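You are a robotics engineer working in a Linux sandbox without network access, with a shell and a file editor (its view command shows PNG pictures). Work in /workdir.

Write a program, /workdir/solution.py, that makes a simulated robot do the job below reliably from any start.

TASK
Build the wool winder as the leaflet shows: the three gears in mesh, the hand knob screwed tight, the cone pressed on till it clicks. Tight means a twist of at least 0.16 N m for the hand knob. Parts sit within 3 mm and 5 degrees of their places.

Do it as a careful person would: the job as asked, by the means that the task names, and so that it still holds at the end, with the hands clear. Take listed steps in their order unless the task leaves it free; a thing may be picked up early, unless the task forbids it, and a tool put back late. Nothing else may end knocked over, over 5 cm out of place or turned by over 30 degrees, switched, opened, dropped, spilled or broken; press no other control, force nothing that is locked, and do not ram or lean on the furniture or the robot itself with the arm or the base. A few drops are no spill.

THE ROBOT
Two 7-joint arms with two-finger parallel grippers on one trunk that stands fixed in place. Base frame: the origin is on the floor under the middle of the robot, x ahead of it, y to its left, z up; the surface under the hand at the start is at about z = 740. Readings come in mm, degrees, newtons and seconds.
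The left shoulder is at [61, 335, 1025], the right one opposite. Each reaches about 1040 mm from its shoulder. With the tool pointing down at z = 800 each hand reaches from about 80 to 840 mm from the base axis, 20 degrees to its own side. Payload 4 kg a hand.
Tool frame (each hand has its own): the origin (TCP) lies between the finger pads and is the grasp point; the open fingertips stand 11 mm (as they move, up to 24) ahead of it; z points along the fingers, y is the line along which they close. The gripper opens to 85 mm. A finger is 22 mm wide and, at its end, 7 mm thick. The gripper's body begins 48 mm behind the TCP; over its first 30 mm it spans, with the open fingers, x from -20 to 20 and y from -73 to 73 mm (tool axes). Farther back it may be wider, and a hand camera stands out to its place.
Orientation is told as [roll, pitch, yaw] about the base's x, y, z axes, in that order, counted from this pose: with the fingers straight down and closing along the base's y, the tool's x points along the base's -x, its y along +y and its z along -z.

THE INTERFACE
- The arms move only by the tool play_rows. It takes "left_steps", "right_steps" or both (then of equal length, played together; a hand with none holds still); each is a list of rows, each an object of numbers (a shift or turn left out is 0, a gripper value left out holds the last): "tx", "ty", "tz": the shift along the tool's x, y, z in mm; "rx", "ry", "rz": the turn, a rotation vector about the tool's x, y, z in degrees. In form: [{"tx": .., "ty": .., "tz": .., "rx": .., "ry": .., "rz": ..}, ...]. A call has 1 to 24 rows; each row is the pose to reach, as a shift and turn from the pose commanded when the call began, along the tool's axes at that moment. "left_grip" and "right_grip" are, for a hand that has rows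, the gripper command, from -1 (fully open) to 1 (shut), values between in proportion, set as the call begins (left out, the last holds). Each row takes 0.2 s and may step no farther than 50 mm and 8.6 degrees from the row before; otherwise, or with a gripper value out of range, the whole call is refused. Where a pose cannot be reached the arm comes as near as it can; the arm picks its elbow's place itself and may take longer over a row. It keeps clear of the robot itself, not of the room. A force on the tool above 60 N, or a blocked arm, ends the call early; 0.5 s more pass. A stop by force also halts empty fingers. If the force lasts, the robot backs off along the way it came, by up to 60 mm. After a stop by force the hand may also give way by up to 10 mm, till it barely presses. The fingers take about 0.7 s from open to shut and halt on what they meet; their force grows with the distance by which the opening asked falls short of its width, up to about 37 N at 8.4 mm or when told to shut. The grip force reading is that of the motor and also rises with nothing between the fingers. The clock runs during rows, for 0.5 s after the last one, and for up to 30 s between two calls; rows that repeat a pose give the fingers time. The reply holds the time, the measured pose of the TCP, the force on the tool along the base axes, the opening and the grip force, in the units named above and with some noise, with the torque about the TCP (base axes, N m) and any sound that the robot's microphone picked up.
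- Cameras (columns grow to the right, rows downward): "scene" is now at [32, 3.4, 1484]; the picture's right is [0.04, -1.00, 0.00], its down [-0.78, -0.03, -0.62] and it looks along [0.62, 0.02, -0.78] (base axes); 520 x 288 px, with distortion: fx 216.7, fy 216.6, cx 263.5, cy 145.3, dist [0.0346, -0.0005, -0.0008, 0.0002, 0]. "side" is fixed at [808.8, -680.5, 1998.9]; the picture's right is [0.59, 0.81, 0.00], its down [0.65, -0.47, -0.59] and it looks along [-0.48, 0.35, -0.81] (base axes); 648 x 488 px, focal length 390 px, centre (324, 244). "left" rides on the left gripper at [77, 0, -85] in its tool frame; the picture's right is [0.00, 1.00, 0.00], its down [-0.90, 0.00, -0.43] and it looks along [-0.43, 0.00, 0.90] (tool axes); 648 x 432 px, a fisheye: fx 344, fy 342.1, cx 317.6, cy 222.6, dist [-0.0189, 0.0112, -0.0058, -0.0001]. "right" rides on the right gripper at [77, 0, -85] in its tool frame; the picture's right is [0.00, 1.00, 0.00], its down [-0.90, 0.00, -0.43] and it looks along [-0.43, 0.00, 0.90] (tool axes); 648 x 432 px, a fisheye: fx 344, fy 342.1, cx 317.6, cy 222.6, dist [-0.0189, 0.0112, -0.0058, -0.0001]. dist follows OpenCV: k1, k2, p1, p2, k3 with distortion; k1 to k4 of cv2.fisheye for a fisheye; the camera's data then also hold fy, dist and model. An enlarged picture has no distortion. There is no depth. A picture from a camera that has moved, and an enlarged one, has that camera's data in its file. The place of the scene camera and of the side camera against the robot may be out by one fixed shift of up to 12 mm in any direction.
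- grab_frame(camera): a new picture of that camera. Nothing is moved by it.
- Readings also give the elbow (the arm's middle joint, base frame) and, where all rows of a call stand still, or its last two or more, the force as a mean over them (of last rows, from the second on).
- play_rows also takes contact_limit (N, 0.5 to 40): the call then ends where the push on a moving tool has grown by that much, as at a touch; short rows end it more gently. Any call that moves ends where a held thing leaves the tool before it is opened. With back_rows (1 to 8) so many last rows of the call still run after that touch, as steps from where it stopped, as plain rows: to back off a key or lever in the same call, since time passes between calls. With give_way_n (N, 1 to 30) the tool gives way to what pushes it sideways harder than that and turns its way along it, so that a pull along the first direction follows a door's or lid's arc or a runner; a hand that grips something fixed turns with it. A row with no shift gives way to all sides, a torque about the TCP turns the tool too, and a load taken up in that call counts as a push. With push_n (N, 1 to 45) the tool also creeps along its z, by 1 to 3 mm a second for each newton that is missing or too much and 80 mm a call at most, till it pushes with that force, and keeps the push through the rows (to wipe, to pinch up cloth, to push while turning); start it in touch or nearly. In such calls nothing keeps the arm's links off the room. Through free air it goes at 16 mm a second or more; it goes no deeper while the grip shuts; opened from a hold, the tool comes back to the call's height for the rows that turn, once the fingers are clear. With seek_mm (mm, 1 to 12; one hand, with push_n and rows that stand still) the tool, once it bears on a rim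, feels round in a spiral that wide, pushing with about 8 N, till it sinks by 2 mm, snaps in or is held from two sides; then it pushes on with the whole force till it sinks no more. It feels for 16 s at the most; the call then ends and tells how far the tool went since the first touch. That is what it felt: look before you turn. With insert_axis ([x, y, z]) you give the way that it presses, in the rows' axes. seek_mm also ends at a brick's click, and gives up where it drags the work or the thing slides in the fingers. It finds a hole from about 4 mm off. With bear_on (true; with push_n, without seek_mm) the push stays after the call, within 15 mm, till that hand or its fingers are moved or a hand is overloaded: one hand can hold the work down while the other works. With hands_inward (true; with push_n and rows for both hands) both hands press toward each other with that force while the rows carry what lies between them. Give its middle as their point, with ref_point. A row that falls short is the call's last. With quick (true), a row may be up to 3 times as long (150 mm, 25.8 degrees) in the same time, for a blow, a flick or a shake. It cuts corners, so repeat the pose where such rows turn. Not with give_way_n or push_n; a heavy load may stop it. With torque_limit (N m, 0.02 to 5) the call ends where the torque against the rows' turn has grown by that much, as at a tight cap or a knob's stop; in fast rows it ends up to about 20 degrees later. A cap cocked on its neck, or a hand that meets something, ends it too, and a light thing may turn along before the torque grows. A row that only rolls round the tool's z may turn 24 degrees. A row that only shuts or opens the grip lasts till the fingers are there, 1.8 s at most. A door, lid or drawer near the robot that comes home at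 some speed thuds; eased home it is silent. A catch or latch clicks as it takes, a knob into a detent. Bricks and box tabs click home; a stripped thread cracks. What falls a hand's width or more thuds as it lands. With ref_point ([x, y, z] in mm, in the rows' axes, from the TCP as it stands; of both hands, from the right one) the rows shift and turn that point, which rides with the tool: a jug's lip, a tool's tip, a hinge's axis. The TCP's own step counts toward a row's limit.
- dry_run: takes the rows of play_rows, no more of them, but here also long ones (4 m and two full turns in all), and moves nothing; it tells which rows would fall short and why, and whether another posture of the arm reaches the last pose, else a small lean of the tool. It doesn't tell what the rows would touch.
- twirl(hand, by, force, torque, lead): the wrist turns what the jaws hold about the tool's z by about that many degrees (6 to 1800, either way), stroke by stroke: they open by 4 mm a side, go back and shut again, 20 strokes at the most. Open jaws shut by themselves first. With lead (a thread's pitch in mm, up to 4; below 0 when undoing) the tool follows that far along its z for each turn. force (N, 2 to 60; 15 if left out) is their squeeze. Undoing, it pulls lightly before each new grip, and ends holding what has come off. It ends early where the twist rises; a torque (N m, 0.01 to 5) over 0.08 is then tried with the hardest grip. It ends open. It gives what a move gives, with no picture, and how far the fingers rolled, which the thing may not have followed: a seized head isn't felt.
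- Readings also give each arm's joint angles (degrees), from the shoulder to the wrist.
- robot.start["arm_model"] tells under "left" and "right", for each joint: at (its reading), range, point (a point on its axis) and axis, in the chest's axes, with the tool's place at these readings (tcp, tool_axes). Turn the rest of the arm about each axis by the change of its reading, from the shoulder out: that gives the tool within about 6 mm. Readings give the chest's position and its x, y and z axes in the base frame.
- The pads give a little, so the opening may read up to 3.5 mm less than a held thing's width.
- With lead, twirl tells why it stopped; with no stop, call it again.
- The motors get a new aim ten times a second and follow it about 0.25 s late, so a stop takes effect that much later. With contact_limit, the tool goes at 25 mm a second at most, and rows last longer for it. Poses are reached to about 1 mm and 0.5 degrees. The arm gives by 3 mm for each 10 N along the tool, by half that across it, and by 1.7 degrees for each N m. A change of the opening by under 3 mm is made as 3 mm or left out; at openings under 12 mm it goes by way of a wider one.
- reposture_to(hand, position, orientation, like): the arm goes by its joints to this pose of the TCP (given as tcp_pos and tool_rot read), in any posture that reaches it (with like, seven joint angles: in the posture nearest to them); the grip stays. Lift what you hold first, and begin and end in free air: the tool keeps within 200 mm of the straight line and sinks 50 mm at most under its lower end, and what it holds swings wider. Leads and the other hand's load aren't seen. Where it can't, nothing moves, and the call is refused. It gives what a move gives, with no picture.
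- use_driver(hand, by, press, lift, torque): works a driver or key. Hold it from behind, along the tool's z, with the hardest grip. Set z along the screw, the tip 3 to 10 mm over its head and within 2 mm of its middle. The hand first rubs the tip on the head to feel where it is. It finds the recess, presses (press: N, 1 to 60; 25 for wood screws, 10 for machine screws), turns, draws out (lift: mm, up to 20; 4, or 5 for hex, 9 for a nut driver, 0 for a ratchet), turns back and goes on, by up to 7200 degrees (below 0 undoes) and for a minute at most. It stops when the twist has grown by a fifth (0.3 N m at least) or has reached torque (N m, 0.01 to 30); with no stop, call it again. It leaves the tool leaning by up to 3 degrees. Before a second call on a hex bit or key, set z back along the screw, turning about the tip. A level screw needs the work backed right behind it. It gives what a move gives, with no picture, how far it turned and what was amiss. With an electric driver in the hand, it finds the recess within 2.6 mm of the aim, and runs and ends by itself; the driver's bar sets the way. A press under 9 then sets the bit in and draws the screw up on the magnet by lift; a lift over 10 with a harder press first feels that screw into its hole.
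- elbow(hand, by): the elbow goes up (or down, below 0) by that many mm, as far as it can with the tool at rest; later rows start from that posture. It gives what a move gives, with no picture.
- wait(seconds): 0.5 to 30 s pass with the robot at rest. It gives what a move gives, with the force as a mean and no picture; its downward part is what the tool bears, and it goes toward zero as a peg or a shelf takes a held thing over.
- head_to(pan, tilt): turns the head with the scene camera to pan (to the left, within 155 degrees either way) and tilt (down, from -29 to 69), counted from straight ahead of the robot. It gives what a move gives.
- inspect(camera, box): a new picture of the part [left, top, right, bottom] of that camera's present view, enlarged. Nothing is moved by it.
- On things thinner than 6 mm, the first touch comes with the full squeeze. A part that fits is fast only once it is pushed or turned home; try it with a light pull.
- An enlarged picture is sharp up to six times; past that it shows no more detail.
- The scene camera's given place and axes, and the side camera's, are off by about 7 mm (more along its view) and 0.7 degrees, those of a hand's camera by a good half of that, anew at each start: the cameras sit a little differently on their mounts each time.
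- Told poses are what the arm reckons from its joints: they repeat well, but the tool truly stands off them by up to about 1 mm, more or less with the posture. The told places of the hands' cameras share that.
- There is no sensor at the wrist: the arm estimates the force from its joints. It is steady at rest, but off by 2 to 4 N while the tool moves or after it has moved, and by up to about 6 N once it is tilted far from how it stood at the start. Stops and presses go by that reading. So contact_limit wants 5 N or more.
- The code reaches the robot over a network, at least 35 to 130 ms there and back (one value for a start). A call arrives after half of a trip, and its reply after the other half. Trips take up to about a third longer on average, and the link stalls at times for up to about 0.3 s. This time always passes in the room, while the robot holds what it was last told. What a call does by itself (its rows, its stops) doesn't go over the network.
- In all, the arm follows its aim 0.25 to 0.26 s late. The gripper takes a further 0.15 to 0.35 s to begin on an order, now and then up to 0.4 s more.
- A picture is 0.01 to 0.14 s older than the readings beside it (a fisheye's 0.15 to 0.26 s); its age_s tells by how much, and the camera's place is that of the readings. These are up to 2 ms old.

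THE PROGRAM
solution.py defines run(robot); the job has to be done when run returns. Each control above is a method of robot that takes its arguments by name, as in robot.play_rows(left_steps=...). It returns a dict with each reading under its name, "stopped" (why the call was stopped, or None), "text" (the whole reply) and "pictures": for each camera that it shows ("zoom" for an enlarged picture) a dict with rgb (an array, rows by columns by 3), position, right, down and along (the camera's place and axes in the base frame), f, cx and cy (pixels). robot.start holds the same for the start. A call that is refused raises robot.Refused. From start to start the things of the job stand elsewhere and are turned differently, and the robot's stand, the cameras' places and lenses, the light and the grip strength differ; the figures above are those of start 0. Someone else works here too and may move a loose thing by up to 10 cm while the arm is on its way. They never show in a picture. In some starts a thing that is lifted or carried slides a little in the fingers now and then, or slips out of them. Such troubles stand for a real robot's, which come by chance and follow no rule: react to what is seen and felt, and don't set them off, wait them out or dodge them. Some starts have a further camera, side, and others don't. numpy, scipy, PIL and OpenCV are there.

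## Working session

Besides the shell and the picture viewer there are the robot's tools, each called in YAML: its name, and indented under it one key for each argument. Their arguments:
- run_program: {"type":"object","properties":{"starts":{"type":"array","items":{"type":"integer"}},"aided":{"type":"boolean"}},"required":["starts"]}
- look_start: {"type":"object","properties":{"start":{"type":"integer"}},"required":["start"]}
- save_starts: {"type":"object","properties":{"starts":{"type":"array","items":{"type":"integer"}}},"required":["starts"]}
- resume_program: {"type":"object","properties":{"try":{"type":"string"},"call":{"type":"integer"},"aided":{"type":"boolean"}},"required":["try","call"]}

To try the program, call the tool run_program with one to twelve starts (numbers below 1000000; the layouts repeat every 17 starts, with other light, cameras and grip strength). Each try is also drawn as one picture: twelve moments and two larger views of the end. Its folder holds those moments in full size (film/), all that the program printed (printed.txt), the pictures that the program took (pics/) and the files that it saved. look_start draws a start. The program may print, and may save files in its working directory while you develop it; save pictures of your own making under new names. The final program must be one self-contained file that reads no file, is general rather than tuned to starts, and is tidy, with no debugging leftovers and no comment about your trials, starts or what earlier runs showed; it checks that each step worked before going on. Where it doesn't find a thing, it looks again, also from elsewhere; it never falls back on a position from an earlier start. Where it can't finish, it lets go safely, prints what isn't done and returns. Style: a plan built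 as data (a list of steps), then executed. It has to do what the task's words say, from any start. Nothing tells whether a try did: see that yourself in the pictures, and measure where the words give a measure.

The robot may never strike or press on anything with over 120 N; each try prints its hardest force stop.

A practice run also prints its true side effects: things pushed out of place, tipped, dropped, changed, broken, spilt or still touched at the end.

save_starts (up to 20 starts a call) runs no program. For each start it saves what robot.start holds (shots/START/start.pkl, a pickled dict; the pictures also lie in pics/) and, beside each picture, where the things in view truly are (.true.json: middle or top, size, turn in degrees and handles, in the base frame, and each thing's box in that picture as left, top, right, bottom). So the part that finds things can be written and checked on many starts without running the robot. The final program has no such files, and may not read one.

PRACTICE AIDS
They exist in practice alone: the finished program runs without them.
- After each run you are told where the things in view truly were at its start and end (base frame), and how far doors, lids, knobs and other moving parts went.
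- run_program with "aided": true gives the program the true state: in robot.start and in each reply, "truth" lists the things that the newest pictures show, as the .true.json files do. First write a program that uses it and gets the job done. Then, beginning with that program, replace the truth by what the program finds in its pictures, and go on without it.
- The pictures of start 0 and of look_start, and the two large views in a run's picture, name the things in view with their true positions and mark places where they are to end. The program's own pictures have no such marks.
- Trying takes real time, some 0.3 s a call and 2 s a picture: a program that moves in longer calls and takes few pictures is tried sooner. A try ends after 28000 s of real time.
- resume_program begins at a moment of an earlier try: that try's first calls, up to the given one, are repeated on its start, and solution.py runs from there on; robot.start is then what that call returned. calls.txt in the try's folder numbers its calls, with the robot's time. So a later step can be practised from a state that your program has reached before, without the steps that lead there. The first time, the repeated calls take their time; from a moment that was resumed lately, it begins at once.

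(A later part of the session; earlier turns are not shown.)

```bash
cd /workdir; cat src/45_arm.py
```

```text
# ---------------------------------------------------------------- the hands

DOWNWARD = np.diag([-1.0, 1.0, -1.0])
OPEN = 85.0


def attitude(yaw, pitch=0.0, roll=0.0):
    """The tool's axes: pitch turns it about its closing line, which roll lifts from the level."""
    return turn(UP * yaw) @ turn((roll, 0, 0)) @ turn((0, pitch, 0)) @ DOWNWARD


def angles_of(axes):
    yaw, roll, pitch = Rotation.from_matrix(axes @ DOWNWARD).as_euler("ZXY", degrees=True)
    return np.array([yaw, pitch, roll])


def fingertip(gap):
    """How far the fingertips stand ahead of the TCP at an opening."""
    return math.sqrt(57.15 ** 2 - (gap / 2 - 5) ** 2) - 32.8


@lru_cache(maxsize=None)
def fingers(gap):
    inner, tip = gap / 2, fingertip(gap)
    halves = [((-11, inner, tip - 37), (11, inner + 7, tip)),
              ((-8, inner + 7, tip - 44), (8, inner + 14.5, tip - 5)),
              ((-15, inner + 1, tip - 61), (15, inner + 34, tip - 40))]
    return Shape(*(Box(np.multiply(a, (1, side, 1)), np.multiply(b, (1, side, 1)))
                   for a, b in halves for side in (1, -1)), spacing=4.0)


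HAND_BODY = Shape(
    Box((-20, -74, -100), (20, 74, -48)),
    Box((-56, -20, -121), (-35, 20, -82)),
    Box((35, -8, -127), (70, 8, -100)),
    Box((63, -16, -116), (100, 16, -82)),
    Box((35, -48, -170), (81, 48, -137)),
    Lathe([(0, -360), (50, -360), (50, -260), (39, -240), (39, -100), (0, -100)]),
    spacing=14.0)


class Hand:
    """One arm with its gripper and camera."""

    SWIVEL = 20.0

    def __init__(self, link, side):
        self.link, self.side = link, side
        self.outward = 1.0 if side == "left" else -1.0
        model = link.robot.start["arm_model"][side]
        joints = np.array(model["point"], float)
        self.shoulder = joints[1] + link.reading["chest position"]
        self.upper, self.fore, self.wrist = (np.linalg.norm(a - b) for a, b in (
            (joints[3], joints[1]), (joints[5], joints[3]), (model["tcp"], joints[5])))
        self.wide = link.robot.start["pictures"][side]
        self.lens = self.pose.inverse() * View(self.wide).told
        self.mount = Pose()
        self.aim = self.pose
        self.holds = self.grasp = None
        self.width = self.first_depth = self.best_match = 0.0
        self.troubles = 0
        self.sure = True

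    @property
    def pose(self):
        reading = self.link.reading
        axes = Rotation.from_euler("xyz", reading[self.side + "_tool_rot"], degrees=True).as_matrix()
        return Pose(reading[self.side + "_tcp_pos"], axes @ DOWNWARD)

    @property
    def carried(self):
        """The pose of the part in the fingers."""
        return self.pose * self.grasp

    @property
    def depth(self):
        """How far behind the fingertips the held part still bears on the pads."""
        x, y, z = self.grasp(SHAPES[self.holds].cloud).T
        between = (np.abs(x) < 11) & (z < fingertip(self.gap))
        borne = between & (np.abs(y - y.mean()) > self.gap / 2 - 2.5)
        return float(np.max(fingertip(self.gap) - z[borne], initial=0.0))

    @property
    def loose(self):
        """Whether the held part has slid so far that it may fall."""
        return self.depth < min(8.0, self.first_depth - 3)

    @property
    def empty(self):
        return self.gap < 0.4 * self.width

    def take(self, name, pose):
        """Notes that the fingers have shut on a part."""
        self.holds, self.grasp, self.width = name, self.pose.inverse() * pose, self.gap
        self.first_depth, self.best_match, self.sure, self.troubles = self.depth, 0.0, True, 0

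    @property
    def gap(self):
        return self.link.reading[self.side + "_finger_gap"]

    @property
    def force(self):
        return np.array(self.link.reading[self.side + "_contact_force"])

    @property
    def down(self):
        """The way down, in the tool's axes."""
        return (-UP @ self.aim.R).tolist()

    def arm_to(self, wrist):
        """The elbow's place and the way of its hinge, for a place of the wrist."""
        stretch = np.linalg.norm(wrist - self.shoulder)
        line = (wrist - self.shoulder) / stretch
        along = min((self.upper ** 2 - self.fore ** 2 + stretch ** 2) / (2 * stretch), self.upper - 1)
        out = turn(line * -self.outward * self.SWIVEL) @ unit(UP - line * line[2])
        return self.shoulder + line * along + out * math.sqrt(max(self.upper ** 2 - along ** 2, 1)), np.cross(out, line)

    def posture(self, tool):
        """Wrist, elbow, stretch of the arm, and the wrist's roll, bend and twist, at a pose of the tool."""
        wrist = tool.p - self.wrist * tool.axis
        elbow, elbow_hinge = self.arm_to(wrist)
        forearm = unit(wrist - elbow)
        hinge = np.cross(forearm, tool.axis)
        roll = math.copysign(angle_between(hinge, elbow_hinge), np.cross(elbow_hinge, hinge) @ forearm)
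        return (wrist, elbow, np.linalg.norm(wrist - self.shoulder), roll, angle_between(forearm, tool.axis),
                wrap(270 - bearing(hinge @ tool.R)))

    def tool_at(self, wrist, roll, bend, twist):
        """The pose of the tool in a posture."""
        elbow, elbow_hinge = self.arm_to(wrist)
        forearm = unit(wrist - elbow)
        hinge = turn(forearm * roll) @ elbow_hinge
        along = turn(hinge * bend) @ forearm
        return Pose(wrist + self.wrist * along, np.c_[hinge, np.cross(along, hinge), along] @ turn(UP * (twist - 270)))

    def strain(self, tool, spare=1.0):
        """How near the arm is to its limits at a pose: under 1 it gets there with room to spare."""
        wrist, _, stretch, roll, bend, twist = self.posture(tool)
        sector = abs(bearing(wrist - self.shoulder))
        margins = ((self.upper + self.fore - 6 - stretch) / 14, (stretch - 260) / 40, (116 - bend) / 7, (bend - 8) / 14,
                   (170 - abs(roll)) / 20, (172 - abs(twist)) / 22, (120 - sector) / 20)
        return spare / max(min(margins), 1e-6)

    def upright_joints(self, tool):
        """Roughly the joint angles with which the arm reaches a pose with its elbow up."""
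        wrist, elbow, _, _, bend, twist = self.posture(tool)
        upper = elbow - self.shoulder
        return [-self.outward * bearing(wrist - self.shoulder), angle_between(upper, UP), 0.0,
                angle_between(upper, wrist - elbow), 0.0, bend, self.outward * twist]

    @property
    def contorted(self):
        """Whether the arm stands in quite another posture than the one that ways are planned for."""
        joints, (_, elbow, *_, twist) = self.link.reading[self.side + "_joint angles"], self.posture(self.pose)
        astray = np.linalg.norm(elbow - self.link.reading[self.side + "_elbow"])
        if astray > 100 or abs(joints[6] - self.outward * twist) > 30 or max(map(abs, joints[:5:2])) > 110: log("posture", self.side, joints, astray, joints[6] - self.outward * twist)
        return joints[1] < -25 or joints[5] < 0 or abs(joints[6] - self.outward * twist) > 70 or astray > 200

    def reposture(self, goal):
        """Goes to a pose by the joints, into the plain posture; tells whether the robot found a way."""
        angles = Rotation.from_matrix(goal.R @ DOWNWARD).as_euler("xyz", degrees=True)
        try:
            self.link.call("reposture_to", hand=self.side, position=goal.p.tolist(), orientation=angles.tolist(),
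                           like=self.upright_joints(goal))
        except Trouble:
            return False
        self.aim = self.pose
        return True

    def raise_elbow(self):
        sag = self.posture(self.pose)[1][2] - self.link.reading[self.side + "_elbow"][2]
        if sag > 30:
            self.link.call("elbow", hand=self.side, by=float(sag))
            self.settle()

    def play(self, poses, grip=None, **options):
        """Runs through the poses, a row each; tells why it stopped, if it did."""
        stopped = None
        if grip is not None:
            options[self.side + "_grip"] = float(np.clip(1 - 2 * grip / OPEN, -1, 1))
        for first in range(0, len(poses), 20):
            stretch = poses[first:first + 20]
            rows = [self.aim.inverse() * pose for pose in stretch]
            options[self.side + "_steps"] = [
                dict(zip(("tx", "ty", "tz", "rx", "ry", "rz"), map(float, np.r_[row.p, turn_of(row.R)]))) for row in rows]
            stopped = self.link.call("play_rows", **options)["stopped"]
            self.aim = stretch[-1]
            if stopped or "push_n" in options or "give_way_n" in options or self.off(self.aim) > 8:
                self.aim = self.pose
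                break
        return stopped

    def off(self, goal):
        """How far the tool is from a pose, a degree counting as two millimetres."""
        error = goal.inverse() * self.pose
        return max(np.linalg.norm(error.p), 2 * np.linalg.norm(turn_of(error.R)))

    def line(self, goal, pace=40.0, rest=2, **options):
        """Goes straight to a pose, by at most `pace` mm a row, and rests there for some rows."""
        return self.play(straight(self.aim, goal, pace) + [goal] * rest, **options)

    def glide(self, goal, **options):
        """As line, where nothing should stop it."""
        stopped = self.line(goal, **options)
        if stopped:
            raise Trouble(f"the {self.side} hand was stopped: {stopped}")

    def rise(self, by, pace=15.0, **options):
        return self.line(self.aim.shifted(UP * by), pace, **options)

    def back_off(self, by):
        return self.line(self.aim.shifted(-by * self.aim.axis), pace=15)

    def set_gap(self, gap):
        self.play([self.aim] * 3, grip=gap)

    def twirl(self, **arguments):
        reply = self.link.call("twirl", hand=self.side, **arguments)
        self.aim = self.pose
        return reply["stopped"] or ""

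    def settle(self):
        """Keeps the reckoned aim near the place where the tool came to rest."""
        share = 0.25 if self.off(self.aim) < 1.6 else 1.0
        error = self.aim.inverse() * self.pose
        self.aim = self.aim * Pose(error.p * share, turn(turn_of(error.R) * share))

    def camera_at(self, tool):
        """The wide camera as it would stand at a pose of the tool."""
        view = copy.copy(self.blank)
        view.camera = tool * self.lens * self.mount
        return view

    @cached_property
    def blank(self):
        return View(self.wide)

    def first_view(self):
        view = View(self.wide, self.mount)
        view.blockers = self.blockers(self.pose)
        return view

    def look(self, point=None, half=None, in_tool_axes=False):
        """A picture, enlarged to show `half` mm round a point if one is given; None if that is out of view.

        The camera's told place wanders a little against the tool's; a held part is kept fixed against it.
        """
        if point is None:
            picture = self.link.robot.grab_frame(camera=self.side)["pictures"][self.side]
        else:
            wide = self.camera_at(self.pose)
            if not wide.shows(point[None], margin=12)[0]:
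                return None
            reach = float(np.clip(half * wide.scale(point), 45, wide.height / 2 - 1))
            u, v = np.clip(wide.project(point), reach, (wide.width - reach, wide.height - reach))
            box = [round(u - reach), round(v - reach), round(u + reach), round(v + reach)]
            picture = self.link.robot.inspect(camera=self.side, box=box)["pictures"]["zoom"]
        view = View(picture, self.mount, self.pose if in_tool_axes else None)
        tool = Pose() if in_tool_axes else self.pose
        if self.holds:
            self.grasp = self.grasp.shifted(tool.local(view.told.p) - self.lens.p)
        self.lens = tool.inverse() * view.told
        view.blockers = self.blockers(tool)
        return view

    def cloud(self, tool, gap):
        return tool(np.vstack([fingers(round(gap)).cloud, HAND_BODY.cloud]))

    def blockers(self, tool):
        held = [(SHAPES[self.holds], tool * self.grasp)] if self.holds else []
        return [(fingers(round(self.gap)), tool)] + held


def straight(start, goal, pace):
    """The poses of the rows from one pose to another."""
    change = turn_of(goal.R @ start.R.T)
    count = max(1, math.ceil(np.linalg.norm(goal.p - start.p) / pace), math.ceil(np.linalg.norm(change) / 7.5))
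    return [Pose(start.p + (goal.p - start.p) * k / count, turn(change * k / count) @ start.R) for k in range(1, count + 1)]


class Link:
    """The robot with its latest readings."""

    def __init__(self, robot):
        self.robot, self.reading, self.sounds = robot, dict(robot.start), []

    def call(self, control, **arguments):
        try:
            self.reading = getattr(self.robot, control)(**arguments)
        except self.robot.Refused as refusal:
            raise Trouble(f"{control} was refused: {refusal}") from refusal
        self.sounds += [line for line in self.reading["text"].splitlines() if line.startswith("heard")]
        return self.reading


# ---------------------------------------------------------------- the room above the table

class Relief:
    """The height of what stands on the table, cell by cell."""

    CELL, ORIGIN, CELLS = 2.0, np.array([0.0, -800.0]), (640, 800)

    def __init__(self, clouds, floor):
        self.heights = np.full(self.CELLS, floor, np.float32)
        for cloud in clouds:
            np.maximum.at(self.heights, self.cells(cloud), cloud[:, 2].astype(np.float32))
        self.widened = {}

    def cells(self, points):
        cells = np.round((points[..., :2] - self.ORIGIN) / self.CELL).astype(int)
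        return np.clip(cells[..., 0], 0, self.CELLS[0] - 1), np.clip(cells[..., 1], 0, self.CELLS[1] - 1)

    def under(self, points, margin):
        """The greatest height within a margin round each point."""
        if margin not in self.widened:
            size = 2 * round(margin / self.CELL) + 1
            self.widened[margin] = cv2.dilate(self.heights, cv2.getStructuringElement(cv2.MORPH_ELLIPSE, (size, size)))
        return self.widened[margin][self.cells(points)]

    def room(self, points, margin):
        return float((points[:, 2] - self.under(points, margin)).min())

    def screens(self, point, eye):
        """Whether something stands in the line of sight to a point."""
        return self.room(point + np.outer(np.arange(16.0, 130, 4), unit(eye - point)), 6) < 0

    def room_for_arm(self, hand, tool):
        wrist, elbow = hand.posture(tool)[:2]
        forearm = self.room(np.linspace(wrist, elbow, 10), 56) - 56
        return min(self.room(tool(HAND_BODY.cloud), 10) - 4, forearm)

    def room_for_hand(self, hand, tool, gap):
        return min(self.room(tool(fingers(round(gap)).cloud), 2), self.room_for_arm(hand, tool))

    def room_on_the_way(self, hand, tool):
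        carried = [cloud for cloud in (pose(shape.cloud[::3]) for shape, pose in hand.blockers(tool))]
        return min(self.room(np.vstack(carried), 14), self.room_for_arm(hand, tool) - 10) - 18


def tracks(hand, start, goal):
    """Ways from one pose to another: direct, with the tool pointing down between them, and by the wrist's joints."""
    def through(keys):
        track = [keys[0]]
        for a, b in zip(keys, keys[1:]):
            count = max(1, math.ceil(np.linalg.norm((b - a)[:3]) / 25), math.ceil(np.linalg.norm((b - a)[3:]) / 7))
            track.extend(np.linspace(a, b, count + 1)[1:])
        return track

    first, last = angles_of(start.R), angles_of(goal.R)
    inward = [hand.shoulder + (pose.p - hand.shoulder) * (0.8, 0.8, 1) for pose in (start, goal)]
    for places in ((), (start.p, goal.p), inward):
        for way in sorted((wrap(last[0] - first[0]) + extra for extra in (0, 360, -360)), key=abs):
            yaws = (first[0], first[0] + way)
            keys = [np.r_[start.p, first], *(np.r_[p, yaw, 0, 0] for p, yaw in zip(places, yaws)), np.r_[goal.p, yaws[1], last[1:]]]
            yield [Pose(key[:3], attitude(*key[3:])) for key in through(keys)]
    ends = [np.r_[wrist, angles] for wrist, _, _, *angles in map(hand.posture, (start, goal))]
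    plain = [np.r_[hand.shoulder + unit((end[:3] - hand.shoulder) * (1, 1, 0)) * 520 + UP * 230, 0, 80, end[5]] for end in ends]
    for keys in (ends, [ends[0], *plain, ends[1]]):
        yield [hand.tool_at(key[:3], *key[3:]) for key in through(keys)]


def route(hand, relief, goal):
    """The rows' poses from the hand's aim to a goal, over all that stands between, or None."""
    start = hand.aim
    allowed = max(1.0, *(1.2 * hand.strain(end, 0.3) for end in (start, goal)))
    for poses in tracks(hand, start, goal):
        needed = np.array([pose.p[2] - min(relief.room_on_the_way(hand, pose), 0) for pose in poses])
        arch = np.minimum(np.maximum.accumulate(needed), np.maximum.accumulate(needed[::-1])[::-1])
        arch = np.maximum.reduce([arch, np.r_[arch[0], arch[:-1]], np.r_[arch[1:], arch[-1]]])
        poses = [pose.shifted(UP * (z - pose.p[2])) for pose, z in zip(poses, arch)]
        angles = np.array([hand.posture(pose)[3:] for pose in poses])
        if max(hand.strain(pose, 0.3) for pose in poses) < allowed and np.abs(np.diff(angles, axis=0)).max() < 90:
            stops = [start] + poses + [goal]
            return [row for a, b in zip(stops, stops[1:]) for row in straight(a, b, 35)]
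    return None
```

```bash
cd /workdir; cat src/65_finder.py src/70_grasp.py
```

```text
# ---------------------------------------------------------------- finding things

SURE, BASE_SEEN = 0.38, 0.2
LOOKOUTS = [[(560, 0), (480, 380), (480, -380)], [(760, 280), (760, -280), (400, 130), (400, -130)]]


def levelled(name, pose, match, view):
    """A part's pose, set level on the table, a board or the peg if the view bears that out as well."""
    floors = [TABLE, TABLE + BOARD] + [TABLE + PEG] * (name == "thrust ring")
    floor = min(floors, key=lambda z: abs(z - pose.p[2]))
    if pose.tilt > 8 or abs(pose.p[2] - floor) > 3.5:
        return pose
    sight = pose.p - view.camera.p
    start = Pose(pose.p + sight * (floor - pose.p[2]) / sight[2], swing(pose.axis, UP) @ pose.R)
    level, level_match = best_fit(SHAPES[name], start, view, (3, 3, 0.2, 0.05, 0.05, 3), (1.0, 0.6), attempts=1)
    log("  level", pose.tilt, pose.p[2] - floor, match, level_match)
    return level if level_match > match - 0.08 else pose


class Finder:
    """Finds the things on the table: by colour from afar, then by their edges from near by."""

    def __init__(self, bench):
        self.bench = bench
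        self.survey = None
        self.close_views = {}

    def find_everything(self):
        bench = self.bench
        first_views = [hand.first_view() for hand in bench.hands]
        for hand in bench.hands:
            hand.line(Pose(np.r_[hand.aim.p[:2], max(hand.aim.p[2], 1110)], hand.aim.R))
        views = first_views + self.overview()
        bench.places["leaflet"] = self.outline("leaflet", Survey(views), (12, 8, 5, 3))
        self.survey = self.survey_of(views)
        bench.places["base"] = self.outline("base", self.survey, (6, 4, 2.5, 1.5))
        for hand in bench.hands[::-1]:
            self.calibrate(hand)
        for view in views:
            view.remount()
        self.survey = self.survey_of(views)
        for name in ("gear board", "parts board"):
            bench.places[name] = self.outline(name, self.survey, (5, 3, 2, 1.2))
        for name in sorted(PARTS, key=lambda name: -SHAPES[name].size):
            self.try_spots(name, self.survey, [])
        return True

    def overview(self):
        """Views of the whole table, from each hand and from the head."""
        bench, views = self.bench, []
        for hand in bench.hands:
            bench.travel(hand, Pose((560, 150 * hand.outward, 1110), attitude(90 * hand.outward)), OPEN, ABOVE_PARTS)
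            views.append(hand.look())
        bench.stand_aside(bench.hands[-1])
        wide = View(bench.link.robot.grab_frame(camera="scene")["pictures"]["scene"])
        for y in (260, -260):
            u, v = np.clip(wide.project(np.array([600, y, TABLE])), (110, 61), (wide.width - 110, wide.height - 61))
            box = [round(u - 110), round(v - 61), round(u + 110), round(v + 61)]
            views.append(View(bench.link.robot.inspect(camera="scene", box=box)["pictures"]["zoom"]))
        return views + [wide]

    def survey_of(self, views):
        leaflet = SHAPES["leaflet"]
        for view in views:
            view.blockers = [b for b in view.blockers if b[0] is not leaflet] + [(leaflet, self.bench.places["leaflet"])]
        return Survey(views)

    def outline(self, name, survey, blurs):
        """The pose of a big thing."""
        rough, score = survey.sweep(name)
        near = [view for view in survey.views if view.mount is not None]
        pose, match = fit(SHAPES[name], rough, near, (8, 8, 0.01, 0.001, 0.001, 3), blurs)
        log("outline", name, score, rough.p, pose.p, pose.yaw, match)
        return pose

    def calibrate(self, hand):
        """Learns how a hand's camera really sits, from the base as it shows while the wrist turns."""
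        bench, shape = self.bench, SHAPES["base"]
        for _ in range(3):
            base = bench.places["base"]
            relief, place = bench.relief(floor=ABOVE_PARTS), base((10, 0, 185))
            for _ in range(30):
                middle = bearing(place - hand.shoulder)
                tools = [Pose(place, attitude(middle + 180 + side)) for side in (-130, -45, 45, 130)]
                if all(hand.strain(tool, 0.8) < 1 and relief.room_on_the_way(hand, tool) > 0 for tool in tools):
                    break
                place = place + 15 * unit((hand.shoulder - place) * (1, 1, 0))
            views = []
            for tool in tools if effort(hand, tools[0]) < effort(hand, tools[-1]) else tools[::-1]:
                bench.travel(hand, tool, OPEN, ABOVE_PARTS)
                views.append(hand.look(base((15, 0, 20)), 125))
            pose, match = fit(shape, base, [view for view in views if view], (10, 10, 0.01, 0.001, 0.001, 3),
                              (5, 3.5, 2.5, 1.5, 0.7, 0.3, 0.15), hand.mount)
            log("calibrate", hand.side, pose.p, pose.yaw, match, hand.mount.p, turn_of(hand.mount.R))
            if match > BASE_SEEN:
                bench.put_base(pose)
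                return
            hand.mount.p, hand.mount.R = np.zeros(3), np.eye(3)
            bench.put_base(self.outline("base", self.survey_of(self.overview()), (6, 4, 2.5, 1.5)))
        raise Trouble("the base was not found")

    def find_base(self, hand):
        """Finds the base anew when it is not where it was."""
        bench = self.bench
        views = []
        for _, tool in bench.vantages(hand, bench.places["base"].p, 360)[:1]:
            bench.travel(hand, tool, OPEN, ABOVE_PARTS)
            views.append(hand.look())
        rough, _ = self.survey_of(views or self.overview()).sweep("base")
        starts = [rough, rough.turned(turn(UP * 180))]
        pose, match = max((fit(bench.assembly(), start, views, (10, 10, 0.01, 0.001, 0.001, 3), (6, 4, 2.5, 1.5, 0.7))
                           for start in starts), key=lambda f: f[1] - 0.1 * abs(wrap(f[0].yaw - bench.places["base"].yaw)) / 180)
        log("find base", pose.p, pose.yaw, match)
        bench.put_base(pose)

    def look(self, hand, point, half, past):
        """A close view, in which all parts but those that are looked at may hide edges."""
        view = hand.look(point, half)
        if view:
            view.blockers += [(SHAPES[name], pose) for name, pose in self.bench.places.items()
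                              if name in (*PARTS, "base") and name not in past]
        return view

    def fit_base(self, view):
        """Makes the base's pose exact in a view; tells whether it is still there."""
        bench = self.bench
        base, match = fit(bench.assembly(), bench.places["base"], [view], (3, 3, 0.2, 0.001, 0.001, 0.5),
                          (3.0, 2.0, 1.2, 0.7, 0.3, 0.15))
        log("base", base.p, base.yaw, base.p - bench.places["base"].p, match, view=(view, bench.assembly(), base))
        if match > BASE_SEEN:
            bench.put_base(Pose(np.r_[base.p[:2], TABLE], base.R))
        return match > BASE_SEEN

    def confirm_base(self, hand, point, gear=""):
        """Makes the base's pose exact round a point, and the turn of a gear on it; tells whether it is still there."""
        bench = self.bench
        view = self.look(hand, point - UP * 12, 55, past=("base", *bench.built))
        if not (view and self.fit_base(view)):
            return False
        if gear:
            pose, match = best_fit(SHAPES[gear], bench.places[gear], view, (0.3, 0.3, 0.3, 0.01, 0.01, 20), attempts=1)
            log("mate", pose.yaw - bench.places[gear].yaw, match)
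            bench.places[gear] = bench.seat_of(gear, pose.yaw - bench.places["base"].yaw)
        return True

    def check_post(self, name, hand=None, yaw=0.0):
        """Looks whether a part is on its post, and how high; tells whether it was seen."""
        bench, shape, part = self.bench, OUTLINES.get(name, SHAPES[name]), PARTS[name]
        point = bench.seat_of(name)(shape.middle)
        if hand is None or angle_between(hand.pose.axis, -UP) > 30:
            hand = self.bring_eye(point, 230, afresh=True) or hand
        view = hand and self.look(hand, point + UP * 4, max(shape.size + 16, 55), past=("base", name, *bench.built))
        if not view:
            return False
        view.blockers.append((shape, bench.seat_of(name, yaw)))
        if not self.fit_base(view):
            self.find_base(hand)
        view.blockers[-1:] = [(SHAPES[other], bench.places[other]) for other in ("base", *bench.built)]
        found = []
        for height in sorted({0.0, 3.5, 7.0, 12.0, part.entry - part.seat}):
            start = bench.seat_of(name, yaw).shifted(UP * height)
            found.append(best_fit(shape, start, view, (0.7, 0.7, 3, 1.5, 1.5, 10), attempts=1))
            if found[-1][1] > 0.54:
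                break
        pose, match = max(found, key=match_of)
        log("POST", name, pose.p - bench.seat_of(name).p, pose.tilt, pose.yaw - bench.places["base"].yaw, match, len(found), view=(view, shape, pose))
        if match > SURE:
            bench.places[name] = turn_to_handle(pose, view) if name == "crank gear" else pose
            self.close_views[name] = view
        return match > SURE

    def find(self, name):
        """Looks for a part where it was last seen, then over the whole table, then from other places."""
        bench = self.bench
        near = bench.last_seen.get(name)
        if near is not None and np.linalg.norm((near - bench.seat_of(name).p)[:2]) < 25 and self.check_post(name):
            return
        rounds = [lambda: self.views_over([near[:2]])] * (near is not None) + [self.overview]
        rounds += [lambda places=places: self.views_over(places) for places in LOOKOUTS]
        blanks = []
        for take_views in rounds:
            views = take_views()
            if views and self.try_spots(name, self.survey_of(views), blanks):
                return
        raise Trouble(f"the {name} was not found")

    def views_over(self, places):
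        hands = (self.bring_eye(np.array([x, y, TABLE]), 360, afresh=True) for x, y in places)
        return [hand.look() for hand in hands if hand]

    def bring_eye(self, point, distance, afresh):
        """A hand whose camera sees a point well, moved there if need be; None if neither gets there."""
        bench = self.bench
        around = point + np.array([45 * heading(a) for a in range(0, 360, 45)])
        relief = bench.relief()
        for hand in bench.hands:
            view = hand.camera_at(hand.pose)
            view.blockers = hand.blockers(hand.pose)
            sight = view.camera.p - point
            if (not afresh and 200 < np.linalg.norm(sight) < distance + 80 and 8 < angle_between(sight, UP) < 32
                    and view.shows(around, 25).all() and not relief.screens(point, view.camera.p)):
                return hand
        ways = [(cost - point[1] * hand.outward / 300, hand, tool)
                for hand in bench.hands for cost, tool in bench.vantages(hand, point, distance)[:1]]
        if not ways:
            return None
        _, hand, tool = min(ways, key=lambda way: way[0])
        bench.travel(hand, tool, OPEN, ABOVE_PARTS)
        return hand

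    def try_spots(self, name, survey, blanks):
        """Examines the spots that have a part's colour, the likeliest first, till one is the part.

        Blanks are the spots at which it has been sought in vain; the list grows.
        """
        bench, shape = self.bench, SHAPES[name]
        taken = [pose(SHAPES[other].middle) for other, pose in bench.places.items() if other in PARTS]
        taken += [bench.seat_of(other).p for other in PARTS if other != name]
        relief = bench.relief()

        def count_near(point, others):
            return sum(np.linalg.norm((point - other)[:2]) < 18 for other in others)

        def promise(spot):
            score, point = spot
            unlikely = (count_near(point, taken) > 0, not self.survey.on_table(point[None], 30)[0],
                        *[(np.abs(bench.places["leaflet"].local(point)[:2]) < (220, 100)).all()] * 2)
            return score * 0.35 ** (sum(unlikely) + count_near(point, blanks))

        reach = 0.7 * shape.size + 10
        for score, point in sorted(survey.spots(name, 24), key=promise, reverse=True)[:4]:
            hand = self.bring_eye(point, 290, afresh=count_near(point, blanks) > 0)
            view = hand and self.look(hand, point, shape.size + 0.8 * reach, past=())
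            blanks.append(point)
            if not view:
                continue
            floor = float(np.median(relief.under(point * (1, 1, 0) + grid(20, 20, 0, 10), 2)))
            pose, match = identify(name, view, point, reach, min(floor + 2, ABOVE_PARTS))
            log("spot", name, score, point, pose(shape.middle), pose.tilt, match, view=(view, shape, pose))
            middle = pose(shape.middle)
            if match > SURE and np.linalg.norm((middle - point)[:2]) < reach + 25 and middle[2] > TABLE - 4:
                bench.places[name], self.close_views[name] = levelled(name, pose, match, view), view
                return True
        return False

    def confirm(self, name, hand):
        """Makes a part's pose exact with a view from close above; tells whether it is still there."""
        shape, before = SHAPES[name], self.bench.places[name]
        view = self.look(hand, before(shape.middle), shape.size + 10, past=(name,))
        if view is None:
            return False
        if view.shows(before(shape.edges(before.local(view.camera.p), 2.5)[0])).mean() < 0.3:
            log("hidden", name, view=(view, shape, before))
            return True
        pose, match = best_fit(shape, before, view, (4, 4, 3, 4, 4, 6), (2.0, 1.2, 0.7))
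        if match < SURE:
            log("gone", name, match, view=(view, shape, pose))
            return False
        if name in self.close_views:
            both, shared = fit(shape, pose, [view, self.close_views[name]], (3, 3, 3, 3, 3, 3), (1.0, 0.6, 0.3, 0.15))
            pose = both if shared > 0.85 * match else pose
        raw = pose
        pose = levelled(name, pose, match, view)
        log("confirm", name, pose.p, pose.tilt, pose.p - before.p, raw.p[2] - pose.p[2], match, view=(view, shape, pose))
        self.bench.places[name], self.close_views[name] = pose, view
        return True

# ---------------------------------------------------------------- choosing grasps

@dataclass
class Grasp:
    """A way to take a part: the tool's pose as it shuts, and the part's pose in the tool's axes."""
    hand: Hand
    tool: Pose
    part: Pose
    width: float
    opening: float
    kind: tuple
    cost: float


def lean_of(held):
    """The angle between the fingers and the axis of the part that they hold."""
    return 180 - held.tilt


@lru_cache(maxsize=None)
def side_width(name, height, lean, inset):
    """The width between fingers that take a part from the side; 0 if they would meet a thicker bit by their edges."""
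    shape = SHAPES[name]
    x, y, z = (shape.cloud - UP * height).T
    cosine, sine = math.cos(math.radians(lean)), math.sin(math.radians(lean))
    across, behind = np.abs(x * cosine - z * sine), inset + x * sine + z * cosine
    firm, touched = (np.max(2 * y[(across < 11 + rim) & (behind > -rim) & (behind < 40)], initial=0) for rim in (-1.5, 1.5))
    return firm if touched < firm + 2 else 0.0


def holds_on(name, pose):
    """All ways to set the fingers on a part: its kind, the tool's pose, the width, and a cost."""
    part, shape = PARTS[name], SHAPES[name]
    upright = pose.tilt < 90
    if abs(pose.tilt - 90) > 35:
        for rank, tips in enumerate(part.tips if upright else part.unders):
            width = shape.width(tips, shape.height) if upright else shape.width(0, tips)
            for lean in (0, 12, -12, 25, -25):
                for yaw in range(0, 360, 15):
                    axes = swing(UP, pose.axis if upright else -pose.axis) @ attitude(yaw, lean)
                    tool = Pose(pose(UP * tips) - axes[:, 2] * fingertip(width), axes)
                    yield ("end", tips, lean), tool, width, 0.6 * rank + abs(lean) / 10
    if abs(pose.tilt - 90) < 50:
        level = unit(np.cross(UP, pose.axis))
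        down = np.cross(level, pose.axis)
        for (rank, height), lean, inset in product(enumerate(part.sides), (45, 60, 75, 90), (14, 10, 7, 5, 3.5, 2)):
            width = side_width(name, height, lean, inset)
            along = -pose.axis * math.cos(math.radians(lean)) + down * math.sin(math.radians(lean))
            for side in (1, -1) if width else ():
                axes = np.c_[np.cross(side * level, along), side * level, along]
                tool = Pose(pose(UP * height) - along * (fingertip(width) - inset), axes)
                yield ("side", height, lean, side, inset), tool, width, 0.5 * rank + abs(lean - 60) / 60 + 5 / inset


def grasps(bench, name, pose):
    """The grasps that are in reach and clear of everything, the best first."""
    around, bare = bench.relief(name, [(name, pose)]), bench.relief(name)
    found = []
    for kind, tool, width, cost in holds_on(name, pose):
        if bare.room(tool(fingers(round(width)).cloud), 2) < 0.3:
            continue
        cost += 1.5 * sum(np.linalg.norm(miss.p - tool.p) < 8 and abs(miss.R[:, 1] @ tool.R[:, 1]) > 0.9
                          and miss.axis @ tool.axis > 0.98 for miss in bench.misses)
        cost += 0.45 * bench.used.count(kind[:3])
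        for hand in bench.hands:
            strain = max(hand.strain(tool), hand.strain(tool.shifted(UP * 90), 0.6))
            if strain >= 1 or around.room_for_arm(hand, tool) < 0:
                continue
            for spare in (24, 16, 11, 32, 42):
                opening = min(width + spare, OPEN)
                cloud = tool(fingers(round(opening)).cloud)
                if (around if opening > width + 10 else bare).room(cloud, 2) > 0.3:
                    tight = 0.7 * (around.room(cloud, 6) < 0.3) + abs(24 - spare) / 20
                    blind = 0.6 * bare.screens(pose(SHAPES[name].middle), tool(hand.lens.p))
                    found.append(Grasp(hand, tool, tool.inverse() * pose, width, opening, kind,
                                       cost + strain + tight + blind + effort(hand, tool)))
                    break
    return sorted(found, key=lambda grasp: grasp.cost)


def releases(bench, hand, name, held, width, poses, rise):
    """For poses that a held part may take: a cost, the part's pose and the tool's, the best first.

    A grasp that is only planned has to leave more to spare than the one that the hand has.
    """
    relief, found, planned = bench.relief(name), [], held is not hand.grasp
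    for extra, pose in poses:
        tool = pose * held.inverse()
        strain = max(hand.strain(tool), hand.strain(tool.shifted(UP * rise), 0.6))
        if strain >= (1 if planned else 1.5):
            continue
        cloud = tool(np.vstack([fingers(round(min(width + spare, OPEN))).cloud for spare in (5, 12)]))
        cloud = cloud[np.linalg.norm(np.cross(cloud - pose.p, pose.axis), axis=1) > 14]
        if relief.room(cloud, 2) > (0.5 if planned else -0.7) and relief.room_for_arm(hand, tool) > (3 if planned else -1):
            tight = 0.7 * (relief.room(tool(HAND_BODY.cloud), 30) < 20)
            found.append((extra + strain + tight, pose, tool))
    return sorted(found, key=lambda f: f[0])


MEETING_PLACES = [(x, y, TABLE + 110) for x in (400, 500) for y in (-110, 0, 110)]


def meetings(bench, hand, name, held, width):
    """Ways to pass a held part to the other hand, which takes it by its top: a cost, the giver's pose, the taker's grasp."""
    other, shape, tips = bench.other(hand), SHAPES[name], PARTS[name].tips[0]
    taken_width = shape.width(tips, shape.height)
    giver = cKDTree(hand.cloud(held.inverse(), width + 4))
    across, found = unit(np.cross(UP, held.R[1])), []
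    for closing in (across, -across):
        taking = Pose(UP * (tips + fingertip(taken_width)), np.c_[np.cross(closing, -UP), closing, -UP])
        if min(giver.query(other.cloud(taking, taken_width + spare))[0].min() for spare in (0, 16)) < 2:
            continue
        for place, lean, way, spin in product(MEETING_PLACES, (90, 45, 0), (90, 120, 60), range(0, 360, 45)):
            axes = turn(UP * way * other.outward) @ turn((0, lean, 0)) @ turn(UP * (spin - bearing(across)))
            pose = Pose(place - axes @ shape.middle, axes)
            tools = {hand: pose * held.inverse(), other: pose * taking}
            if max(abs(tool.R[2, 1]) for tool in tools.values()) < 0.8:
                found.append((sum(arm.strain(tool) for arm, tool in tools.items()), pose, tools))
    relief, kept = bench.relief(name, floor=TABLE + 30), []
    for _, pose, tools in sorted(found, key=lambda f: f[0])[:80]:
        ends = [(arm, tool.shifted(-back * tool.axis)) for arm, tool in tools.items() for back in (0, 100)]
        lift = UP * max(0, 30 - min(relief.room_for_hand(arm, tool, OPEN) for arm, tool in ends),
                        25 - relief.room(pose(shape.cloud), 14))
        strain = max(arm.strain(tool.shifted(lift)) for arm, tool in ends)
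        if strain < 1:
            grasp = Grasp(other, tools[other].shifted(lift), tools[other].inverse() * pose, taken_width, taken_width + 16, (), 0.0)
            kept.append((strain + lift[2] / 100, tools[hand].shifted(lift), grasp))
    return sorted(kept, key=lambda f: f[0])
```

```bash
cd /workdir; cat src/80_build.py
```

```text
# ---------------------------------------------------------------- handling parts

class Handler:
    """Takes parts up, keeps track of them in the fingers, and sets them down."""

    def __init__(self, bench, finder):
        self.bench, self.finder = bench, finder

    def grip(self, name, grasp):
        """Shuts the fingers on a part, looking on the way whether it is still there."""
        bench, hand = self.bench, grasp.hand
        above = grasp.tool.shifted(UP * 55)
        above = above.shifted(UP * max(0, -bench.relief().room_on_the_way(hand, above)))
        bench.used.append(grasp.kind[:3])
        bench.travel(hand, above, OPEN)
        tool = self.aim_at(name, grasp, 6.0)
        hand.line(tool.shifted(UP * (above.p[2] - tool.p[2])), grip=grasp.opening, rest=3)
        stopped = hand.line(tool, pace=5, contact_limit=8)
        if stopped and hand.pose.p[2] - tool.p[2] > 1.2:
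            bench.misses.append(grasp.tool)
            raise Trouble(f"the fingers met something on their way down: {stopped}")
        tool = self.aim_at(name, grasp, 3.5)
        aside = (tool.p - hand.pose.p) * (1, 1, 0)
        if np.linalg.norm(aside) > 1.2:
            hand.line(hand.aim.shifted(aside), contact_limit=8)
        hand.play([hand.aim] * 4, grip=0)
        log("gap", hand.gap, grasp.width, hand.pose.p - tool.p)
        if abs(hand.gap - grasp.width) > 3.5:
            bench.misses.append(grasp.tool)
            hand.set_gap(max(grasp.opening, hand.gap + 8))
            bench.lose(name)
            raise Trouble("the fingers did not shut on it as they should")
        hand.take(name, bench.places[name])
        bench.lose(name)

    def aim_at(self, name, grasp, allowed):
        """The tool's pose for a grasp, after a fresh look at the part."""
        if not self.finder.confirm(name, grasp.hand):
            self.bench.lose(name)
            raise Trouble("it is no longer where it was")
        pose = self.bench.places[name]
        planned = grasp.tool * grasp.part
        change = swing(planned.axis, pose.axis)
        tool = Pose(pose.p, change @ planned.R) * grasp.part.inverse()
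        if np.linalg.norm(tool.p - grasp.tool.p) > allowed or angle_between(planned.axis, pose.axis) > 1.5 * allowed:
            raise Trouble("it lies otherwise than was thought")
        grasp.tool = tool
        return tool

    def check_hold(self, hand):
        """Measures how the part lies in the fingers; tells by how much that has changed."""
        shape, slack = SHAPES[hand.holds], (2, 0.6, 2, 1.5, 4, 5)
        view = not hand.empty and hand.look(hand.carried(shape.middle), shape.size + 10, in_tool_axes=True)
        if not view:
            raise Trouble("it has slipped out of the fingers")
        view.blockers, before = view.blockers[:1], hand.grasp
        held, match = fit(shape, before, [view], slack, (0.8, 0.3, 0.15))
        if match < max(0.9 * hand.best_match, 0.56):
            other, better = best_fit(shape, before, view, slack, (1.5, 0.8), attempts=2)
            if better < max(0.8 * hand.best_match, 0.48):
                pivot = UP * (fingertip(hand.gap) - 10)
                starts = [before.turned(turn((0, swung, 0)), pivot).shifted(hand.pose.R.T @ UP * -sunk)
                          for swung in (0, 12, -12, 26, -26) for sunk in (0, 5, 11)]
                far = max((fit(shape, start, [view], (4, 1, 4, 3, 10, 8), (3, 2, 1.2, 0.7, 0.3)) for start in starts), key=match_of)
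                other, better = max((other, better), best_fit(shape, far[0], view, slack, attempts=1), key=match_of)
            log("  slid?", match, better, other.p - before.p, turn_of(other.R @ before.R.T))
            if better > match + 0.04:
                held, match = other, better
        log("held", held.p, held.p - before.p, turn_of(held.R @ before.R.T), match, hand.gap, hand.depth, view=(view, shape, held))
        hand.grasp, hand.best_match, hand.sure = held, max(match, hand.best_match), match > 0.25
        return max(np.linalg.norm(held.p - before.p), angle_between(held.axis, before.axis))

    def let_go(self, hand, spare=14.0):
        """Opens the fingers and draws them up and away."""
        name, pose = hand.holds, hand.carried
        hand.set_gap(hand.width + spare)
        hand.holds = None
        self.bench.places[name] = pose
        self.finder.close_views.pop(name, None)
        top = pose(SHAPES[name].cloud)[:, 2].max()
        hand.rise(max(top + 40 - hand.aim.p[2], 55), rest=0)
        hand.set_gap(OPEN)

    def pass_over(self, hand, tool, grasp):
        """Holds the part out to the other hand, which takes it by its top."""
        bench, name, shape, other = self.bench, hand.holds, SHAPES[hand.holds], grasp.hand
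        bench.travel(hand, tool)
        if self.check_hold(hand) > 4:
            raise Trouble("it has shifted in the fingers")
        giver = [hand.cloud(hand.pose, hand.gap), hand.carried(shape.cloud)]
        bench.carry(other, grasp.tool.shifted(-100 * grasp.tool.axis), OPEN, TABLE + 30, giver)
        try:
            pose = hand.carried
            for back, blurs in ((45, (3, 2, 1.2, 0.7)), (0, (1.5, 0.7))):
                goal = pose * grasp.part.inverse()
                other.glide(goal.shifted(-back * goal.axis), pace=12 if back else 5, grip=grasp.opening, contact_limit=8)
                view = other.look(pose(shape.middle), shape.size + 12)
                view.blockers.append((fingers(round(hand.gap)), hand.pose))
                pose, match = best_fit(shape, pose, view, (3, 3, 3, 3, 3, 3), blurs)
                log("offered", pose.p - hand.carried.p, angle_between(pose.axis, hand.carried.axis), match, other.off(other.aim), view=(view, shape, pose))
                if match < 0.3:
                    raise Trouble("the other hand does not see it")
            other.glide(pose * grasp.part.inverse(), contact_limit=8)
            other.play([other.aim] * 4, grip=0)
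            log("taken", other.gap, grasp.width, other.force, hand.force)
            if abs(other.gap - grasp.width) > 3.5:
                raise Trouble("the other hand did not get hold of it")
        except Trouble:
            other.set_gap(grasp.opening)
            other.back_off(100)
            raise
        other.take(name, pose)
        hand.set_gap(hand.width + 14)
        hand.holds = None
        hand.back_off(100)
        bench.stand_aside(hand, [other.cloud(other.pose, other.gap), other.carried(shape.cloud)])
        self.check_hold(other)

    def put_down(self, hand, pose):
        """Sets the part down on the table in a pose."""
        name, shape = hand.holds, SHAPES[hand.holds]
        tool = pose * hand.grasp.inverse()
        self.bench.travel(hand, tool.shifted(UP * 30))
        if hand.sure:
            self.check_hold(hand)
            tool = Pose(pose.p, swing(hand.carried.axis, pose.axis) @ hand.carried.R) * hand.grasp.inverse()
            hand.line(tool.shifted(UP * 12), pace=8)
        stopped = hand.line(tool.shifted(-UP * 3), pace=1.5, contact_limit=5)
        log("put down", name, stopped, hand.carried.p, hand.carried.tilt, hand.force)
        hand.rise(1.2)
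        sure = hand.sure
        self.let_go(hand, spare=24.0)
        if not (sure and self.finder.confirm(name, hand)):
            self.bench.lose(name)
```

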